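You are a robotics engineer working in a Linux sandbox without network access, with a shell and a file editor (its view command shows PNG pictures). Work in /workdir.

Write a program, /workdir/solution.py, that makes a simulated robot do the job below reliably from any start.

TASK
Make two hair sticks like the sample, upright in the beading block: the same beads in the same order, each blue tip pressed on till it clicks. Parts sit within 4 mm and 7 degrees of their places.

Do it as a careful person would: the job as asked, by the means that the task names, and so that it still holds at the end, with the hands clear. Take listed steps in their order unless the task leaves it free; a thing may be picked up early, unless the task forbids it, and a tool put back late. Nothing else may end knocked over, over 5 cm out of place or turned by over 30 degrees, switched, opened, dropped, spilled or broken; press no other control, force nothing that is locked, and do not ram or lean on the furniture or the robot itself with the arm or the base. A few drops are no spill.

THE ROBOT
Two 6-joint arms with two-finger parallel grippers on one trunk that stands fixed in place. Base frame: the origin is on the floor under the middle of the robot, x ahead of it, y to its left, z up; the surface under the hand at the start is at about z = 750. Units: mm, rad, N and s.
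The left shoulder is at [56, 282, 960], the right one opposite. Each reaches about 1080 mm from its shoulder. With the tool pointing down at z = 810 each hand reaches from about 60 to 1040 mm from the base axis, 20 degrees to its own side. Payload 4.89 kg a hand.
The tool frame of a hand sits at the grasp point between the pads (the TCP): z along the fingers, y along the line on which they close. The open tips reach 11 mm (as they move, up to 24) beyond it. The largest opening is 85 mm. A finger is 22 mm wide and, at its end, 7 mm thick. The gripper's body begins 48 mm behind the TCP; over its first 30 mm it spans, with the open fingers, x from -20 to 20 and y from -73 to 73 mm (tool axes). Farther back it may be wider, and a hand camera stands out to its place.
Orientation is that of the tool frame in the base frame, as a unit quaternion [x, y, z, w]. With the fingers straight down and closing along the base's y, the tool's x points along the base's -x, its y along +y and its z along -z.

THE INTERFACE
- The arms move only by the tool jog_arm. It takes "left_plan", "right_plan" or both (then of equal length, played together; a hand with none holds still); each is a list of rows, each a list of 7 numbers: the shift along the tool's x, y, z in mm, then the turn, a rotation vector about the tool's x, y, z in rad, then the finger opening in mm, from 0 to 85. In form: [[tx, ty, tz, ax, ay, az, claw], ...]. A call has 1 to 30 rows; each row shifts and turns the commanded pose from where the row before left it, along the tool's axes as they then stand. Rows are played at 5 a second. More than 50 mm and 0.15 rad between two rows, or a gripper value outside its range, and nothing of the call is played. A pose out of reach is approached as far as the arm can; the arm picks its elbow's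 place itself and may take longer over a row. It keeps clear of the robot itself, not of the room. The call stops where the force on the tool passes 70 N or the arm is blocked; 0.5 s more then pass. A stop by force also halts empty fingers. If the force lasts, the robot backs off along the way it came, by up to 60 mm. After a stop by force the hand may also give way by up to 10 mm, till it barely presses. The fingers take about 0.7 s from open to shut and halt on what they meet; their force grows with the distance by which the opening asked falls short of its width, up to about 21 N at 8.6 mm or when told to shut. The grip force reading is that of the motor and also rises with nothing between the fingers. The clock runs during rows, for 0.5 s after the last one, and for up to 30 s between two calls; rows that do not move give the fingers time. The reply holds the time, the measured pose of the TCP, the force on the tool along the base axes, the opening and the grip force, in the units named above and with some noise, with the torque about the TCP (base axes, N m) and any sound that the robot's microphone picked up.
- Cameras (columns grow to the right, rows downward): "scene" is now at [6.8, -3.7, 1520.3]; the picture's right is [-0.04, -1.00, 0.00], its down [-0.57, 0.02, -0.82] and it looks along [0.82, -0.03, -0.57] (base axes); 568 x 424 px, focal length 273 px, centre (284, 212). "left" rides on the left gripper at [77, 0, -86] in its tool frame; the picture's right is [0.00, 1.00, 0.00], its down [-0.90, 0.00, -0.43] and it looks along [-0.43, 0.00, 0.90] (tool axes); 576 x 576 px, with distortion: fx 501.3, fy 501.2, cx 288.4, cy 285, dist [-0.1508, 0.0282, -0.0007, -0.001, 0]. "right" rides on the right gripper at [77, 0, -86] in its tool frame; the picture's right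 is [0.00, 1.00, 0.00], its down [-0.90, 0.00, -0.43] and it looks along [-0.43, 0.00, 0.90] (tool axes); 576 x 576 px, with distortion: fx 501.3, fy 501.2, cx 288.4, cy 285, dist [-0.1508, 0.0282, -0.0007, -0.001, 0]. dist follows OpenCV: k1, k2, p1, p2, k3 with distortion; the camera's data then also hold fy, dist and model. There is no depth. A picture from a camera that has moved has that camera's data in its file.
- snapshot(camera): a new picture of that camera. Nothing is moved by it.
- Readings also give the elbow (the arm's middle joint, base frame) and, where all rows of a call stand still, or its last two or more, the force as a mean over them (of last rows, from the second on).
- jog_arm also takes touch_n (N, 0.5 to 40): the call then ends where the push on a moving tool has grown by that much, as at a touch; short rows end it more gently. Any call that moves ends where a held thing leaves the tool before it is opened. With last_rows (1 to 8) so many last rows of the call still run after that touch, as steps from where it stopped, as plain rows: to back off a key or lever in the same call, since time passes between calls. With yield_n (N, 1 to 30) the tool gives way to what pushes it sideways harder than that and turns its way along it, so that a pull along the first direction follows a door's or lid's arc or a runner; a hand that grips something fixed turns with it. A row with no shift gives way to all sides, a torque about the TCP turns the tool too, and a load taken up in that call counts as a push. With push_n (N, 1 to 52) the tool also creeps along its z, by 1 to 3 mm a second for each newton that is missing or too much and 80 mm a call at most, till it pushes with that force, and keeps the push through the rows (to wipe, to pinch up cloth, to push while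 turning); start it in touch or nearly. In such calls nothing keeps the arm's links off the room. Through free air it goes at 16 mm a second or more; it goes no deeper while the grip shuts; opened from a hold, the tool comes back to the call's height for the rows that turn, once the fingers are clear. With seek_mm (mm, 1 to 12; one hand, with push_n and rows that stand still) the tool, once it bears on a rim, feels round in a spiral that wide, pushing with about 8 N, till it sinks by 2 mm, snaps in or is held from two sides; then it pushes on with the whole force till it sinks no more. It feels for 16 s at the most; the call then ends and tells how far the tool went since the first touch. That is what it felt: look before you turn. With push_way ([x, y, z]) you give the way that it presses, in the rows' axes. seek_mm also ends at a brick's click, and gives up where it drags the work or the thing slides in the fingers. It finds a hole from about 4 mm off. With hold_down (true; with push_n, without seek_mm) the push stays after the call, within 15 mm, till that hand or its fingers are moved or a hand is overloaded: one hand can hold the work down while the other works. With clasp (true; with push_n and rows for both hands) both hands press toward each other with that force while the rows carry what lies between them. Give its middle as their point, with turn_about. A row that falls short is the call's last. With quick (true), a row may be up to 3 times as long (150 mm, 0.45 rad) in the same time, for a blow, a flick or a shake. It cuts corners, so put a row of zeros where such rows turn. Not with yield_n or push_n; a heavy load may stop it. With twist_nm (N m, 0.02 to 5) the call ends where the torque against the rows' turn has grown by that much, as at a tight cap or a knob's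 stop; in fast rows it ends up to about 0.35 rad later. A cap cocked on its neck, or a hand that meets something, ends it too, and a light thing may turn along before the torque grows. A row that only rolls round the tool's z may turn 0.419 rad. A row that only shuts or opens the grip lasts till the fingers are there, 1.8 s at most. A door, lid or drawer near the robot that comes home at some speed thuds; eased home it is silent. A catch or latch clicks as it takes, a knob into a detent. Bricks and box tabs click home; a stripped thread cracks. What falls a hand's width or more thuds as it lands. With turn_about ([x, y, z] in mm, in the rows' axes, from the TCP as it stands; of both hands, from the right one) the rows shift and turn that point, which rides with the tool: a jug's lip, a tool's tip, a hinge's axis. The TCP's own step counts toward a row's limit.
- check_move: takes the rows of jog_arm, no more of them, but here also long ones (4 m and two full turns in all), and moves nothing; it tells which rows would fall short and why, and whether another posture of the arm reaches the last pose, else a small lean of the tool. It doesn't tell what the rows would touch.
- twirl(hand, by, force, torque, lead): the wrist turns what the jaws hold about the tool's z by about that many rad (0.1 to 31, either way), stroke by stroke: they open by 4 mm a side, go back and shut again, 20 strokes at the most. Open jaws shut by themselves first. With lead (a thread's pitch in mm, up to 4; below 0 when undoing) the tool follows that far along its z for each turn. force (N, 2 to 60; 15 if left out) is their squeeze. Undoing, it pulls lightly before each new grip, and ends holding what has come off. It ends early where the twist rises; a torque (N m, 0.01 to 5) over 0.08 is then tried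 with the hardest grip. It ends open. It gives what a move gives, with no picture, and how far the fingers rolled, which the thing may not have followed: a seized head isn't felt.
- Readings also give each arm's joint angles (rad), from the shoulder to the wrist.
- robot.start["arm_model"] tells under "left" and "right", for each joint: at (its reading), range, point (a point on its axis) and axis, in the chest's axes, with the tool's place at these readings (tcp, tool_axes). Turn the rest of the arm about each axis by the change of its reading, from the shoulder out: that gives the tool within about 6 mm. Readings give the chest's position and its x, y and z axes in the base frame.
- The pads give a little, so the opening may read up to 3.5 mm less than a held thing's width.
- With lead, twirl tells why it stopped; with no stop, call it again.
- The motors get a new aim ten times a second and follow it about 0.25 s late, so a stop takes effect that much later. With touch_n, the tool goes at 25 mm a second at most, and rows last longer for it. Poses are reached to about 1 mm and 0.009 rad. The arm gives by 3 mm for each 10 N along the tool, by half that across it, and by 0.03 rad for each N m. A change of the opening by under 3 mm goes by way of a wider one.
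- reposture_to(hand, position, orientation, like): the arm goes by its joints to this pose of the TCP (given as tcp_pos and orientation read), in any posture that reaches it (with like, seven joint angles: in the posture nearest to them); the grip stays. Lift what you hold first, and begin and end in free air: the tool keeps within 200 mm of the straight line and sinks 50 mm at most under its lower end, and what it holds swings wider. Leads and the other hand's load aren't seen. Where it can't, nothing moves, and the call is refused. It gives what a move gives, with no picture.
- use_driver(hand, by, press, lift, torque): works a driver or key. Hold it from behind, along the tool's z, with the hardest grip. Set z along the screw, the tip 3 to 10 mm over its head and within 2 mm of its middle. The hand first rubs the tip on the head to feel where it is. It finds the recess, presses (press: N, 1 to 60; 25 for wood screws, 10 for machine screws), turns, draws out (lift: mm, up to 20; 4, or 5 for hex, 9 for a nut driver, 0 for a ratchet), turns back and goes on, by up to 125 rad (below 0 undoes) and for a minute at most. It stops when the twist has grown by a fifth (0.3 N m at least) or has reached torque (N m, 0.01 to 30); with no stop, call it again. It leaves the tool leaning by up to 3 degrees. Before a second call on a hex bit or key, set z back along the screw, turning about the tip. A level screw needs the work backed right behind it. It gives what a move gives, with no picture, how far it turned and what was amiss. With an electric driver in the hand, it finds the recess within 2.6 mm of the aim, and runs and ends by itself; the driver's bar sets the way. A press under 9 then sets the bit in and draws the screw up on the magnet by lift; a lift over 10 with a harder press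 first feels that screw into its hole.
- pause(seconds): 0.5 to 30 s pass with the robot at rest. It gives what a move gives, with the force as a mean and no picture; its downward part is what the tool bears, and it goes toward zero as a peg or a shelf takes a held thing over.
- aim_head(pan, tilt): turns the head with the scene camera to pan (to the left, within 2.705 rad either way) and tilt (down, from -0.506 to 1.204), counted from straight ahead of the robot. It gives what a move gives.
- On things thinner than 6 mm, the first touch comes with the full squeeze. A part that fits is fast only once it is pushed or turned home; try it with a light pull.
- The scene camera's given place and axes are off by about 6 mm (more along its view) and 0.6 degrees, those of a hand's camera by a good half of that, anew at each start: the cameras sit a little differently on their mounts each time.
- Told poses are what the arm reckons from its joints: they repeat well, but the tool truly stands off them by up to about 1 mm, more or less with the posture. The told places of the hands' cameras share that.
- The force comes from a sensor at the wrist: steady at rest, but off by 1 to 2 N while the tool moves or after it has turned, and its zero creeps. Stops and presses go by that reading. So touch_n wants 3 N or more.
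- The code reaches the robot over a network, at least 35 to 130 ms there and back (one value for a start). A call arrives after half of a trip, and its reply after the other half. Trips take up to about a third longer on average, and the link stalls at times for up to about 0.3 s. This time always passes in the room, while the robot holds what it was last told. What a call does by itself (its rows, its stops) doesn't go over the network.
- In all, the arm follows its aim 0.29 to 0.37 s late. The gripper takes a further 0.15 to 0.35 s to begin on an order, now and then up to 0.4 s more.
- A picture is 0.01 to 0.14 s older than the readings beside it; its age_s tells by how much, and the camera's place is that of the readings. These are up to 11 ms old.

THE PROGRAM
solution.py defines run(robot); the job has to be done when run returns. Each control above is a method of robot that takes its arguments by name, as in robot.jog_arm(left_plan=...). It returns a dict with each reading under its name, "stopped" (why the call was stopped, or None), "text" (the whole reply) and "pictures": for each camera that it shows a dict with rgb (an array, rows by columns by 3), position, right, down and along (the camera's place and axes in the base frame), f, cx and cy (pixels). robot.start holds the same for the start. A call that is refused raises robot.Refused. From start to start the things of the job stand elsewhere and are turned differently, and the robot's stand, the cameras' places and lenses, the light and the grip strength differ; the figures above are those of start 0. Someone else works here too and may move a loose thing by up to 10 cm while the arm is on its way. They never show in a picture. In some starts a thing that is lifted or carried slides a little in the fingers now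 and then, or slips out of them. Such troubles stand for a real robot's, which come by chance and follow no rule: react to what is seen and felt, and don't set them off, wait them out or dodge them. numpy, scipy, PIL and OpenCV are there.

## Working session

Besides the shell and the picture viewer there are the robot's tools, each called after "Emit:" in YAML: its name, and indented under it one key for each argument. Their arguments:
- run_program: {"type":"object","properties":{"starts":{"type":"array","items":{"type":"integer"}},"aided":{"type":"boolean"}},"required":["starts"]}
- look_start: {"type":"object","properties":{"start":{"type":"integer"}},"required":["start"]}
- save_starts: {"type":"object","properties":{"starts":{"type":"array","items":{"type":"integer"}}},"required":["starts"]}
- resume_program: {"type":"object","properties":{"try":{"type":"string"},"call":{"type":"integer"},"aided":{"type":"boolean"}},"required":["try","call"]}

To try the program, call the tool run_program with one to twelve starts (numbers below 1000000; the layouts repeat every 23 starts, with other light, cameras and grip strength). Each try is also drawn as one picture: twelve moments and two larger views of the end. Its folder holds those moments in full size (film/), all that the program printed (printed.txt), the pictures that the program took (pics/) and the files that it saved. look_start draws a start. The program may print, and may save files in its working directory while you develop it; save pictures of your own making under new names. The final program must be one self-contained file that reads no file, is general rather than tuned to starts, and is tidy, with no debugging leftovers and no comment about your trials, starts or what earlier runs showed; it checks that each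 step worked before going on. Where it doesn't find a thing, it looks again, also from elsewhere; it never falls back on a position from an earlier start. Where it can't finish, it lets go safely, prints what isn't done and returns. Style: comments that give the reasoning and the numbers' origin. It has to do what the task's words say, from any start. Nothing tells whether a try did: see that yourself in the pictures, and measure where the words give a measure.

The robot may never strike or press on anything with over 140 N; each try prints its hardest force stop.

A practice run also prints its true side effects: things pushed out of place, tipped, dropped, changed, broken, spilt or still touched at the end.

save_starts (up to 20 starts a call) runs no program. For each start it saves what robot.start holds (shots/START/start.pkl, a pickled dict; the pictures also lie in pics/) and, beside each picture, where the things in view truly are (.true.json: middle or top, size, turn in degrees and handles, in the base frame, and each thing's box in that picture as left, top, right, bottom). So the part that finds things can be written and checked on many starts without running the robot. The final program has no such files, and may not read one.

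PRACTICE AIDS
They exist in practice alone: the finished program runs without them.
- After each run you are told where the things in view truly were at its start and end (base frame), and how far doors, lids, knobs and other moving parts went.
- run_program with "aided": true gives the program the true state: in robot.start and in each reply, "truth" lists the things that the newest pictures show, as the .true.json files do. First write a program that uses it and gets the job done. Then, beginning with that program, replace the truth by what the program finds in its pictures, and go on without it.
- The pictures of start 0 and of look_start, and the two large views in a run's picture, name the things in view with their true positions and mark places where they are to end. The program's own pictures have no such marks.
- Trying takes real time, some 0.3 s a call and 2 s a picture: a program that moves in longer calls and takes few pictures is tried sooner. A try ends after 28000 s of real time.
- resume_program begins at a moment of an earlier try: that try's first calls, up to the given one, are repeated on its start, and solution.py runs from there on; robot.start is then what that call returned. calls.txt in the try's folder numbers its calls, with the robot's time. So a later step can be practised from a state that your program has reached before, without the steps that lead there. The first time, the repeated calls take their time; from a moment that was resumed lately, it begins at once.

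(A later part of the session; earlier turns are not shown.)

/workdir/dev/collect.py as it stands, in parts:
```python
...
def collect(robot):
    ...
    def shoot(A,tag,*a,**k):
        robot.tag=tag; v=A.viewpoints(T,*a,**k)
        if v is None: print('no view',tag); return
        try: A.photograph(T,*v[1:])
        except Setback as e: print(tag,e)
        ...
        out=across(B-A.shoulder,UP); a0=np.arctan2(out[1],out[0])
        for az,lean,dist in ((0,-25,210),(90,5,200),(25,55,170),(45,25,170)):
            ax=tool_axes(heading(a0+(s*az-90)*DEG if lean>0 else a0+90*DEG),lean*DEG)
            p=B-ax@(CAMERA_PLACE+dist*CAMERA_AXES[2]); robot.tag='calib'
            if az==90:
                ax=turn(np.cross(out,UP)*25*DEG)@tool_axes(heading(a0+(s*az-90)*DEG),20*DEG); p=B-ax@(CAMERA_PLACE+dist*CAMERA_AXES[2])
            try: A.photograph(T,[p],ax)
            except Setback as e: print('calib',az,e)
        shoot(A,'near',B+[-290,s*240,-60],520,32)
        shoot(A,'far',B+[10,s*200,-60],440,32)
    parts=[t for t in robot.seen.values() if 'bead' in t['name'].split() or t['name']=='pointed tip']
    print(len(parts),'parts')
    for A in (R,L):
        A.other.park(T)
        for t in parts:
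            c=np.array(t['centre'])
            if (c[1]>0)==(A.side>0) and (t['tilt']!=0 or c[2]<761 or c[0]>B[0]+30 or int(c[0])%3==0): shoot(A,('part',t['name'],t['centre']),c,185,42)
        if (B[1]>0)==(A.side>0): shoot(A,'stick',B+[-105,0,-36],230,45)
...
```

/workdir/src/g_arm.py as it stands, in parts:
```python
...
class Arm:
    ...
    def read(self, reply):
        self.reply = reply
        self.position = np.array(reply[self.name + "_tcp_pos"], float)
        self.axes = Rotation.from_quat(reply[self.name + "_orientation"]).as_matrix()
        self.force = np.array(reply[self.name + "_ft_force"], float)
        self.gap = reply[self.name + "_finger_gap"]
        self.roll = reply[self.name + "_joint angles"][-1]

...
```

View /workdir/pics/a.png

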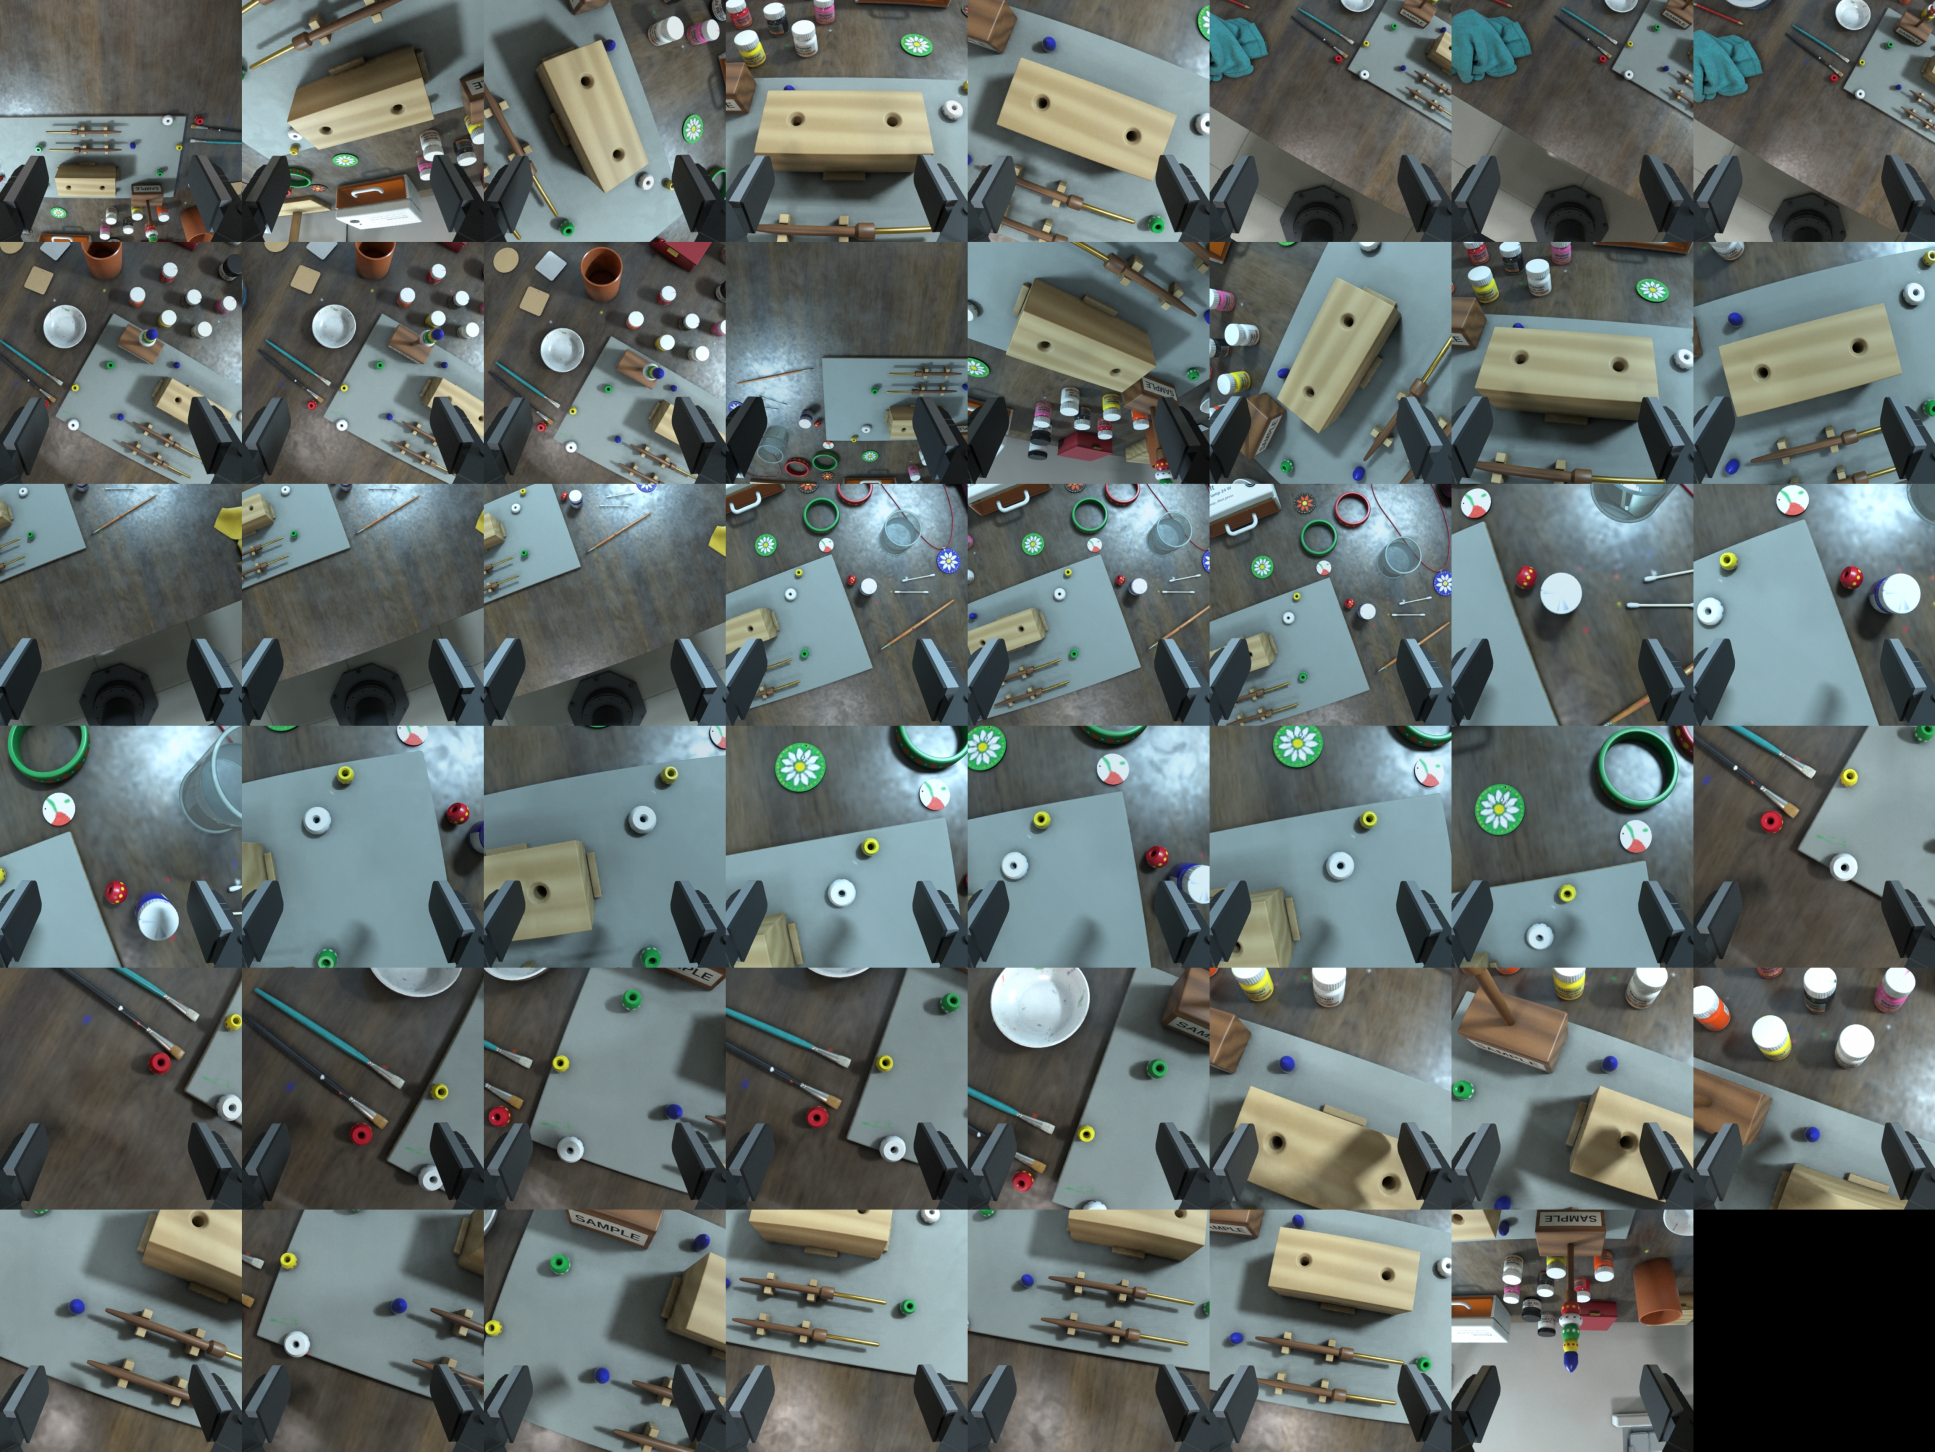

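```bash
cd /workdir; python3 - <<'E'
s=open('dev/collect.py').read()
s=s.replace("B+[-290,s*240,-60],520,32)","B+[-250,s*250,-60],540,35)").replace("shoot(A,'far',B+[10,s*200,-60],440,32)","shoot(A,'far',B+[0,s*220,-60],440,32)\n        if (B[1]>-30)==(s>0): shoot(A,'back',B+[40,30,-52],360,30)")
open('dev/collect.py','w').write(s)
E
cat src/a_head.py src/b_hand.py src/c_view.py src/f_terrain.py src/g_arm.py dev/rec.py dev/collect.py > solution.py
```

```text
(no output)
```

Emit:
run_program:
  starts: [9,11,12,13,14,18,19,21]
  aided: true

```text
start 9: the program ran to its end; ended at 143 s after 109 calls; force stops 0; side effects: none; picture: runs/009_start9/film.png
truly, at the start (base frame, mm): hair stick middle [695.0, 100.0, 774.0], turned 0.0 degrees; barrel bead middle [753.0, 382.0, 757.0], turned 19.0 degrees; disc bead middle [706.0, 284.0, 763.0], turned -31.0 degrees; round bead middle [716.0, 341.0, 758.0], turned -100.0 degrees; small bead middle [860.0, -4.0, 764.0], turned -139.0 degrees; hair stick middle [742.0, 100.0, 774.0], turned 0.0 degrees; barrel bead middle [887.0, 161.0, 765.0], turned 142.0 degrees; disc bead middle [903.0, -45.0, 763.0], turned -17.0 degrees; round bead middle [755.0, -163.0, 757.0], turned -12.0 degrees; small bead middle [872.0, -139.0, 756.0], turned -125.0 degrees; pointed tip middle [654.0, 261.0, 757.0], turned 91.0 degrees; pointed tip middle [700.0, -89.0, 767.0], turned 176.0 degrees; wooden liner brush middle [715.0, -245.0, 753.0], turned 103.0 degrees; blue paint jar lid middle [825.0, -175.0, 785.0], turned -80.0 degrees; cotton bud middle [785.0, -260.0, 752.0], turned 70.0 degrees; blue paint jar middle [825.0, -175.0, 768.0], turned -80.0 degrees
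truly, at the end (base frame, mm): hair stick middle [695.0, 100.0, 774.0], turned 0.0 degrees; hair stick middle [742.0, 100.0, 774.0], turned 0.0 degrees; barrel bead middle [887.0, 161.0, 765.0], turned 142.0 degrees; round bead middle [755.0, -163.0, 757.0], turned -12.0 degrees; pointed tip middle [700.0, -89.0, 767.0], turned 176.0 degrees; sample middle [882.0, 250.0, 852.0], turned -90.0 degrees; beading block middle [825.0, 100.0, 784.0], turned -90.0 degrees; yellow paint jar lid middle [955.0, 228.0, 785.0], turned -68.0 degrees; orange paint jar lid middle [964.0, 303.0, 785.0], turned -124.0 degrees; yellow paint jar middle [955.0, 228.0, 768.0], turned -68.0 degrees; small project board middle [790.0, 100.0, 762.0], turned -90.0 degrees; mixing dish middle [840.0, 400.0, 763.0], turned -60.0 degrees; orange paint jar middle [964.0, 303.0, 768.0], turned -124.0 degrees; white paint jar lid middle [972.0, 155.0, 785.0], turned -98.0 degrees; white paint jar middle [972.0, 155.0, 768.0], turned -98.0 degrees; black paint jar lid middle [1018.0, 204.0, 785.0], turned -115.0 degrees
truly, parts that move: banding wheel turns from 0 (shut) to 360 (open) degrees: -0 at the start, -0 to -0 on the way, -0 at the end
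10 parts

start 11: the program ran to its end; ended at 102 s after 68 calls; force stops 0; side effects: none; picture: runs/009_start11/film.png
truly, at the start (base frame, mm): hair stick middle [745.0, 51.0, 774.0], turned 0.0 degrees; barrel bead middle [787.0, 222.0, 765.0], turned 97.0 degrees; disc bead middle [789.0, 336.0, 758.0], turned 64.0 degrees; round bead middle [725.0, 251.0, 765.0], turned -7.0 degrees; small bead middle [854.0, 201.0, 764.0], turned 77.0 degrees; hair stick middle [792.0, 51.0, 774.0], turned 0.0 degrees; barrel bead middle [830.0, 150.0, 765.0], turned -105.0 degrees; disc bead middle [959.0, -237.0, 755.0], turned -69.0 degrees; round bead middle [794.0, -83.0, 765.0], turned -7.0 degrees; small bead middle [725.0, 161.0, 764.0], turned 179.0 degrees; pointed tip middle [722.0, 212.0, 767.0], turned 104.0 degrees; pointed tip middle [716.0, -101.0, 767.0], turned -94.0 degrees; painted t-shirt middle [603.0, 589.0, 782.0], its own corners (two of the hem, then the upper outer ends) [[524.0, 585.0, 751.0], [596.0, 593.0, 751.0], [652.0, 491.0, 751.0], [548.0, 666.0, 751.0]], the middle of its top edge [687.0, 567.0, 755.0], 20% lying open; flat paint brush middle [755.0, 385.0, 754.0], turned -98.0 degrees; resin brush middle [800.0, 395.0, 753.0], turned -94.0 degrees; yellow pendant middle [830.0, 610.0, 805.0], turned -90.0 degrees
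truly, at the end (base frame, mm): hair stick middle [745.0, 51.0, 774.0], turned 0.0 degrees; hair stick middle [792.0, 51.0, 774.0], turned 0.0 degrees; round bead middle [794.0, -83.0, 765.0], turned -7.0 degrees; pointed tip middle [716.0, -101.0, 767.0], turned -94.0 degrees; sample middle [932.0, 200.0, 852.0], turned -90.0 degrees; beading block middle [875.0, 50.0, 784.0], turned -90.0 degrees; yellow paint jar lid middle [1005.0, 178.0, 785.0], turned -68.0 degrees; orange paint jar lid middle [1014.0, 253.0, 785.0], turned -124.0 degrees; yellow paint jar middle [1005.0, 178.0, 768.0], turned -68.0 degrees; mixing dish middle [890.0, 350.0, 763.0], turned -60.0 degrees; small project board middle [840.0, 50.0, 762.0], turned -90.0 degrees; orange paint jar middle [1014.0, 253.0, 768.0], turned -124.0 degrees; white paint jar lid middle [1022.0, 105.0, 785.0], turned -98.0 degrees; white paint jar middle [1022.0, 105.0, 768.0], turned -98.0 degrees; black paint jar lid middle [1068.0, 154.0, 785.0], turned -115.0 degrees; resin brush middle [800.0, 395.0, 753.0], turned -94.0 degrees
truly, parts that move: banding wheel turns from 0 (shut) to 360 (open) degrees: -0 at the start, -0 to -0 on the way, -0 at the end
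10 parts
no view ('part', 'disc bead', [959.0, -237.0, 755.0])

start 12: the program ran to its end; ended at 129 s after 92 calls; force stops 0; side effects: none; picture: runs/009_start12/film.png
truly, at the start (base frame, mm): hair stick middle [695.0, 150.0, 774.0], turned 0.0 degrees; barrel bead middle [802.0, 343.0, 765.0], turned 106.0 degrees; disc bead middle [751.0, 365.0, 763.0], turned -109.0 degrees; round bead middle [731.0, 27.0, 765.0], turned -78.0 degrees; small bead middle [907.0, 128.0, 764.0], turned 2.0 degrees; hair stick middle [742.0, 150.0, 774.0], turned 0.0 degrees; disc bead middle [737.0, -47.0, 763.0], turned -141.0 degrees; small bead middle [699.0, -29.0, 764.0], turned 78.0 degrees; pointed tip middle [622.0, 190.0, 757.0], turned -123.0 degrees; pointed tip middle [677.0, -73.0, 767.0], turned -145.0 degrees; wooden liner brush middle [715.0, -195.0, 753.0], turned 103.0 degrees; cotton bud middle [785.0, -210.0, 752.0], turned 70.0 degrees; polishing cloth middle [571.0, -505.0, 768.0], its own corners [[503.0, -430.0, 755.0], [485.0, -513.0, 756.0], [652.0, -527.0, 751.0], [612.0, -407.0, 751.0]], 24% lying open; blue paint jar lid middle [825.0, -125.0, 785.0], turned -80.0 degrees; cotton bud middle [808.0, -235.0, 752.0], turned 81.0 degrees; blue paint jar middle [825.0, -125.0, 768.0], turned -80.0 degrees
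truly, at the end (base frame, mm): hair stick middle [695.0, 150.0, 774.0], turned 0.0 degrees; small bead middle [907.0, 128.0, 764.0], turned 2.0 degrees; hair stick middle [742.0, 150.0, 774.0], turned 0.0 degrees; disc bead middle [737.0, -47.0, 763.0], turned -141.0 degrees; small bead middle [699.0, -29.0, 764.0], turned 78.0 degrees; pointed tip middle [677.0, -73.0, 767.0], turned -145.0 degrees; sample middle [882.0, 300.0, 852.0], turned -90.0 degrees; beading block middle [825.0, 150.0, 784.0], turned -90.0 degrees; yellow paint jar lid middle [955.0, 278.0, 785.0], turned -68.0 degrees; orange paint jar lid middle [964.0, 353.0, 785.0], turned -124.0 degrees; yellow paint jar middle [955.0, 278.0, 768.0], turned -68.0 degrees; mixing dish middle [840.0, 450.0, 763.0], turned -60.0 degrees; small project board middle [790.0, 150.0, 762.0], turned -90.0 degrees; orange paint jar middle [964.0, 353.0, 768.0], turned -124.0 degrees; white paint jar lid middle [972.0, 205.0, 785.0], turned -98.0 degrees; white paint jar middle [972.0, 205.0, 768.0], turned -98.0 degrees
10 parts

start 13: the program ran to its end; ended at 118 s after 86 calls; force stops 0; side effects: none; picture: runs/009_start13/film.png
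truly, at the start (base frame, mm): hair stick middle [745.0, -50.0, 774.0], turned 0.0 degrees; barrel bead middle [866.0, 127.0, 765.0], turned 110.0 degrees; disc bead middle [797.0, 82.0, 763.0], turned 33.0 degrees; round bead middle [780.0, 176.0, 765.0], turned 59.0 degrees; small bead middle [821.0, -111.0, 764.0], turned 158.0 degrees; hair stick middle [792.0, -50.0, 774.0], turned 0.0 degrees; disc bead middle [757.0, -338.0, 759.0], turned -58.0 degrees; round bead middle [927.0, -230.0, 765.0], turned -107.0 degrees; small bead middle [894.0, -275.0, 764.0], turned -60.0 degrees; pointed tip middle [868.0, -168.0, 767.0], turned 3.0 degrees; pointed tip middle [904.0, -160.0, 767.0], turned 8.0 degrees; painted t-shirt middle [603.0, 489.0, 782.0], its own corners (two of the hem, then the upper outer ends) [[524.0, 485.0, 751.0], [596.0, 493.0, 751.0], [652.0, 391.0, 751.0], [548.0, 566.0, 751.0]], the middle of its top edge [687.0, 467.0, 755.0], 20% lying open; flat paint brush middle [755.0, 285.0, 754.0], turned -98.0 degrees; resin brush middle [788.0, 285.0, 753.0], turned -94.0 degrees; yellow pendant middle [830.0, 510.0, 805.0], turned -90.0 degrees; banding wheel middle [830.0, 510.0, 798.0], turned to -0.0 degrees (shut 0.0, open 360.0)
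truly, at the end (base frame, mm): hair stick middle [745.0, -50.0, 774.0], turned 0.0 degrees; hair stick middle [792.0, -50.0, 774.0], turned 0.0 degrees; disc bead middle [757.0, -338.0, 759.0], turned -58.0 degrees; sample middle [932.0, 100.0, 852.0], turned -90.0 degrees; beading block middle [875.0, -50.0, 784.0], turned -90.0 degrees; yellow paint jar lid middle [1005.0, 78.0, 785.0], turned -68.0 degrees; orange paint jar lid middle [1014.0, 153.0, 785.0], turned -124.0 degrees; yellow paint jar middle [1005.0, 78.0, 768.0], turned -68.0 degrees; mixing dish middle [890.0, 250.0, 763.0], turned -60.0 degrees; small project board middle [840.0, -50.0, 762.0], turned -90.0 degrees; orange paint jar middle [1014.0, 153.0, 768.0], turned -124.0 degrees; white paint jar lid middle [1022.0, 5.0, 785.0], turned -98.0 degrees; white paint jar middle [1022.0, 5.0, 768.0], turned -98.0 degrees; black paint jar lid middle [1068.0, 54.0, 785.0], turned -115.0 degrees; resin brush middle [788.0, 285.0, 753.0], turned -94.0 degrees; flat paint brush middle [755.0, 285.0, 754.0], turned -98.0 degrees
truly, parts that move: banding wheel turns from 0 (shut) to 360 (open) degrees: -0 at the start, -0 to -0 on the way, -0 at the end
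10 parts

start 14: the program ran to its end; ended at 138 s after 98 calls; force stops 0; side effects: none; picture: runs/009_start14/film.png
truly, at the start (base frame, mm): hair stick middle [745.0, 100.0, 774.0], turned 0.0 degrees; barrel bead middle [874.0, 278.0, 765.0], turned 122.0 degrees; disc bead middle [778.0, 374.0, 758.0], turned 88.0 degrees; round bead middle [950.0, 174.0, 765.0], turned -8.0 degrees; small bead middle [934.0, 35.0, 764.0], turned -19.0 degrees; hair stick middle [792.0, 100.0, 774.0], turned 0.0 degrees; barrel bead middle [827.0, -21.0, 765.0], turned -84.0 degrees; disc bead middle [726.0, 301.0, 763.0], turned 104.0 degrees; round bead middle [766.0, -91.0, 765.0], turned 55.0 degrees; small bead middle [884.0, -46.0, 764.0], turned 134.0 degrees; pointed tip middle [812.0, 364.0, 757.0], turned -92.0 degrees; pointed tip middle [942.0, -27.0, 767.0], turned 32.0 degrees; flat paint brush middle [755.0, 435.0, 754.0], turned -98.0 degrees; resin brush middle [788.0, 435.0, 753.0], turned -94.0 degrees; wooden liner brush middle [765.0, -245.0, 753.0], turned 103.0 degrees; painted t-shirt middle [603.0, 639.0, 782.0], its own corners (two of the hem, then the upper outer ends) [[524.0, 635.0, 751.0], [596.0, 643.0, 751.0], [652.0, 541.0, 751.0], [548.0, 716.0, 751.0]], the middle of its top edge [687.0, 617.0, 755.0], 20% lying open
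truly, at the end (base frame, mm): hair stick middle [745.0, 100.0, 774.0], turned 0.0 degrees; round bead middle [950.0, 174.0, 765.0], turned -8.0 degrees; hair stick middle [792.0, 100.0, 774.0], turned 0.0 degrees; round bead middle [766.0, -91.0, 765.0], turned 55.0 degrees; sample middle [932.0, 250.0, 852.0], turned -90.0 degrees; beading block middle [875.0, 100.0, 784.0], turned -90.0 degrees; yellow paint jar lid middle [1005.0, 228.0, 785.0], turned -68.0 degrees; orange paint jar lid middle [1014.0, 303.0, 785.0], turned -124.0 degrees; yellow paint jar middle [1005.0, 228.0, 768.0], turned -68.0 degrees; mixing dish middle [890.0, 400.0, 763.0], turned -60.0 degrees; small project board middle [840.0, 100.0, 762.0], turned -90.0 degrees; orange paint jar middle [1014.0, 303.0, 768.0], turned -124.0 degrees; white paint jar lid middle [1022.0, 155.0, 785.0], turned -98.0 degrees; white paint jar middle [1022.0, 155.0, 768.0], turned -98.0 degrees; black paint jar lid middle [1068.0, 204.0, 785.0], turned -115.0 degrees; resin brush middle [788.0, 435.0, 753.0], turned -94.0 degrees
truly, parts that move: banding wheel turns from 0 (shut) to 360 (open) degrees: -0 at the start, -0 to -0 on the way, -0 at the end; curing lamp drawer slides from 0 (shut) to 100 (open) mm: 0 at the start, 0 to 0 on the way, 0 at the end
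10 parts

start 18: the program ran to its end; ended at 139 s after 110 calls; force stops 0; side effects: none; picture: runs/009_start18/film.png
truly, at the start (base frame, mm): hair stick middle [695.0, 100.0, 774.0], turned 0.0 degrees; barrel bead middle [749.0, 375.0, 760.0], turned -132.0 degrees; disc bead middle [689.0, 342.0, 758.0], turned -46.0 degrees; round bead middle [732.0, 307.0, 765.0], turned 16.0 degrees; small bead middle [797.0, 234.0, 764.0], turned -154.0 degrees; hair stick middle [742.0, 100.0, 774.0], turned 0.0 degrees; barrel bead middle [877.0, -2.0, 765.0], turned -7.0 degrees; disc bead middle [738.0, -72.0, 763.0], turned 5.0 degrees; round bead middle [782.0, -150.0, 757.0], turned -153.0 degrees; small bead middle [654.0, -87.0, 757.0], turned 97.0 degrees; pointed tip middle [782.0, 319.0, 767.0], turned 8.0 degrees; pointed tip middle [837.0, -42.0, 767.0], turned 38.0 degrees; flat paint brush middle [705.0, 435.0, 754.0], turned -98.0 degrees; resin brush middle [741.0, 445.0, 753.0], turned -90.0 degrees; mixing dish middle [840.0, 400.0, 763.0], turned -60.0 degrees; sample middle [882.0, 250.0, 852.0], turned -90.0 degrees
truly, at the end (base frame, mm): hair stick middle [695.0, 100.0, 774.0], turned 0.0 degrees; hair stick middle [742.0, 100.0, 774.0], turned 0.0 degrees; small bead middle [654.0, -87.0, 757.0], turned 97.0 degrees; sample middle [882.0, 250.0, 852.0], turned -90.0 degrees; beading block middle [825.0, 100.0, 784.0], turned -90.0 degrees; yellow paint jar lid middle [955.0, 228.0, 785.0], turned -68.0 degrees; orange paint jar lid middle [964.0, 303.0, 785.0], turned -124.0 degrees; yellow paint jar middle [955.0, 228.0, 768.0], turned -68.0 degrees; mixing dish middle [840.0, 400.0, 763.0], turned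 -60.0 degrees; small project board middle [790.0, 100.0, 762.0], turned -90.0 degrees; orange paint jar middle [964.0, 303.0, 768.0], turned -124.0 degrees; white paint jar lid middle [972.0, 155.0, 785.0], turned -98.0 degrees; white paint jar middle [972.0, 155.0, 768.0], turned -98.0 degrees; black paint jar lid middle [1018.0, 204.0, 785.0], turned -115.0 degrees; resin brush middle [741.0, 445.0, 753.0], turned -90.0 degrees; flat paint brush middle [705.0, 435.0, 754.0], turned -98.0 degrees
10 parts

start 19: the program ran to its end; ended at 134 s after 104 calls; force stops 0; side effects: none; picture: runs/009_start19/film.png
truly, at the start (base frame, mm): hair stick middle [695.0, 51.0, 774.0], turned 0.0 degrees; barrel bead middle [748.0, 315.0, 759.0], turned 40.0 degrees; round bead middle [624.0, 66.0, 758.0], turned -43.0 degrees; small bead middle [738.0, 251.0, 764.0], turned -21.0 degrees; hair stick middle [742.0, 51.0, 774.0], turned 0.0 degrees; barrel bead middle [695.0, 223.0, 765.0], turned -53.0 degrees; disc bead middle [702.0, -216.0, 758.0], turned -48.0 degrees; round bead middle [775.0, -153.0, 765.0], turned 56.0 degrees; small bead middle [699.0, -148.0, 764.0], turned 129.0 degrees; pointed tip middle [830.0, 257.0, 767.0], turned -11.0 degrees; pointed tip middle [861.0, -111.0, 767.0], turned 168.0 degrees; flat paint brush middle [705.0, 385.0, 754.0], turned -98.0 degrees; resin brush middle [738.0, 385.0, 753.0], turned -94.0 degrees; sample middle [882.0, 200.0, 852.0], turned -90.0 degrees; mixing dish middle [840.0, 350.0, 763.0], turned -60.0 degrees; wooden liner brush middle [715.0, -295.0, 753.0], turned 104.0 degrees
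truly, at the end (base frame, mm): hair stick middle [695.0, 51.0, 774.0], turned 0.0 degrees; hair stick middle [742.0, 51.0, 774.0], turned 0.0 degrees; disc bead middle [702.0, -216.0, 758.0], turned -48.0 degrees; small bead middle [699.0, -148.0, 764.0], turned 129.0 degrees; sample middle [882.0, 200.0, 852.0], turned -90.0 degrees; beading block middle [825.0, 50.0, 784.0], turned -90.0 degrees; yellow paint jar lid middle [955.0, 178.0, 785.0], turned -68.0 degrees; orange paint jar lid middle [964.0, 253.0, 785.0], turned -124.0 degrees; yellow paint jar middle [955.0, 178.0, 768.0], turned -68.0 degrees; mixing dish middle [840.0, 350.0, 763.0], turned -60.0 degrees; small project board middle [790.0, 50.0, 762.0], turned -90.0 degrees; orange paint jar middle [964.0, 253.0, 768.0], turned -124.0 degrees; white paint jar lid middle [972.0, 105.0, 785.0], turned -98.0 degrees; white paint jar middle [972.0, 105.0, 768.0], turned -98.0 degrees; black paint jar lid middle [1018.0, 154.0, 785.0], turned -115.0 degrees; resin brush middle [738.0, 385.0, 753.0], turned -94.0 degrees
truly, parts that move: banding wheel turns from 0 (shut) to 360 (open) degrees: -0 at the start, -0 to -0 on the way, -0 at the end; curing lamp drawer slides from 0 (shut) to 100 (open) mm: 0 at the start, 0 to 0 on the way, 0 at the end
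10 parts

start 21: the program ran to its end; ended at 133 s after 98 calls; force stops 0; side effects: none; picture: runs/009_start21/film.png
truly, at the start (base frame, mm): hair stick middle [695.0, 100.0, 774.0], turned 0.0 degrees; barrel bead middle [704.0, 341.0, 759.0], turned 7.0 degrees; disc bead middle [778.0, 205.0, 763.0], turned -55.0 degrees; round bead middle [837.0, 313.0, 765.0], turned -89.0 degrees; small bead middle [770.0, 38.0, 764.0], turned -85.0 degrees; hair stick middle [742.0, 100.0, 774.0], turned 0.0 degrees; barrel bead middle [780.0, -146.0, 757.0], turned 140.0 degrees; disc bead middle [677.0, -166.0, 755.0], turned 140.0 degrees; round bead middle [827.0, -46.0, 765.0], turned -173.0 degrees; small bead middle [816.0, 5.0, 764.0], turned -63.0 degrees; pointed tip middle [716.0, 280.0, 767.0], turned -48.0 degrees; pointed tip middle [896.0, -128.0, 767.0], turned 149.0 degrees; wooden liner brush middle [715.0, -245.0, 753.0], turned 103.0 degrees; blue paint jar lid middle [825.0, -175.0, 785.0], turned -80.0 degrees; flat paint brush middle [705.0, 435.0, 754.0], turned -99.0 degrees; cotton bud middle [785.0, -260.0, 752.0], turned 70.0 degrees
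truly, at the end (base frame, mm): hair stick middle [695.0, 100.0, 774.0], turned 0.0 degrees; round bead middle [837.0, 313.0, 765.0], turned -89.0 degrees; hair stick middle [742.0, 100.0, 774.0], turned 0.0 degrees; barrel bead middle [780.0, -146.0, 757.0], turned 140.0 degrees; disc bead middle [677.0, -166.0, 755.0], turned 140.0 degrees; sample middle [882.0, 250.0, 852.0], turned -90.0 degrees; beading block middle [825.0, 100.0, 784.0], turned -90.0 degrees; yellow paint jar lid middle [955.0, 228.0, 785.0], turned -68.0 degrees; orange paint jar lid middle [964.0, 303.0, 785.0], turned -124.0 degrees; yellow paint jar middle [955.0, 228.0, 768.0], turned -68.0 degrees; mixing dish middle [840.0, 400.0, 763.0], turned -60.0 degrees; small project board middle [790.0, 100.0, 762.0], turned -90.0 degrees; orange paint jar middle [964.0, 303.0, 768.0], turned -124.0 degrees; white paint jar lid middle [972.0, 155.0, 785.0], turned -98.0 degrees; white paint jar middle [972.0, 155.0, 768.0], turned -98.0 degrees; black paint jar lid middle [1018.0, 204.0, 785.0], turned -115.0 degrees
truly, parts that move: banding wheel turns from 0 (shut) to 360 (open) degrees: -0 at the start, -0 to -0 on the way, -0 at the end
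10 parts
```

```bash
cd /workdir && ls -la . src dev runs
```

```text
.:
total 72
drwxr-xr-x  8 agent agent  4096 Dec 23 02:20 .
drwxr-xr-x 22 root  root   4096 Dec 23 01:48 ..
drwxr-xr-x  2 agent agent  4096 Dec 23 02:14 dev
-rw-r--r--  1 agent agent   616 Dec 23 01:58 mont.py
drwxr-xr-x  2 agent agent  4096 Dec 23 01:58 pics
drwxr-xr-x 18 agent agent  4096 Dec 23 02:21 runs
drwxr-xr-x 32 agent agent  4096 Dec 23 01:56 shots
-rw-r--r--  1 agent agent 26454 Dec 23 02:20 solution.py
drwxr-xr-x  2 agent agent  4096 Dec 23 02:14 src
drwxr-xr-x  3 agent agent  4096 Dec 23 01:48 start0
-rw-r--r--  1 agent agent   516 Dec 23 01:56 t1.py

dev:
total 44
drwxr-xr-x 2 agent agent 4096 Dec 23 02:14 .
drwxr-xr-x 8 agent agent 4096 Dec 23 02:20 ..
-rw-r--r-- 1 agent agent 4150 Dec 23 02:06 base.py
-rw-r--r-- 1 agent agent 2189 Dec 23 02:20 collect.py
-rw-r--r-- 1 agent agent 1239 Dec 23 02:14 fake.py
-rw-r--r-- 1 agent agent 1285 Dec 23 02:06 geo.py
-rw-r--r-- 1 agent agent 1518 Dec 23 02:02 kin.py
-rw-r--r-- 1 agent agent 1987 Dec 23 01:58 mini.py
-rw-r--r-- 1 agent agent 1643 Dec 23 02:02 mini2.py
-rw-r--r-- 1 agent agent 1002 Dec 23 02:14 rec.py

runs:
total 72
drwxr-xr-x 18 agent agent 4096 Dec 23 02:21 .
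drwxr-xr-x  8 agent agent 4096 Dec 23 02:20 ..
drwxr-xr-x  3 agent agent 4096 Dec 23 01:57 003_start1
drwxr-xr-x  3 agent agent 4096 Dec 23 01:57 004_start7
drwxr-xr-x  4 agent agent 4096 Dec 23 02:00 005_start0
drwxr-xr-x  4 agent agent 4096 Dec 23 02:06 006_start0
drwxr-xr-x  4 agent agent 4096 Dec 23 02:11 007_start0
drwxr-xr-x  4 agent agent 4096 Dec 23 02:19 008_start1
drwxr-xr-x  4 agent agent 4096 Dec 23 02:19 008_start10
drwxr-xr-x  4 agent agent 4096 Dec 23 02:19 008_start7
drwxr-xr-x  4 agent agent 4096 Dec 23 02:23 009_start11
drwxr-xr-x  4 agent agent 4096 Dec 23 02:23 009_start12
drwxr-xr-x  4 agent agent 4096 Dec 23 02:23 009_start13
drwxr-xr-x  4 agent agent 4096 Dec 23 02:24 009_start14
drwxr-xr-x  4 agent agent 4096 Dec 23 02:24 009_start18
drwxr-xr-x  4 agent agent 4096 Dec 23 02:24 009_start19
drwxr-xr-x  4 agent agent 4096 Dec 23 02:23 009_start21
drwxr-xr-x  4 agent agent 4096 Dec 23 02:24 009_start9

src:
total 40
drwxr-xr-x 2 agent agent  4096 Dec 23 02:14 .
drwxr-xr-x 8 agent agent  4096 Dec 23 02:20 ..
-rw-r--r-- 1 agent agent  3378 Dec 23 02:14 a_head.py
-rw-r--r-- 1 agent agent  1889 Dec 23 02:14 b_hand.py
-rw-r--r-- 1 agent agent  3596 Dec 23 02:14 c_view.py
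-rw-r--r-- 1 agent agent  1838 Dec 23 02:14 f_terrain.py
-rw-r--r-- 1 agent agent 12562 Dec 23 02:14 g_arm.py
```

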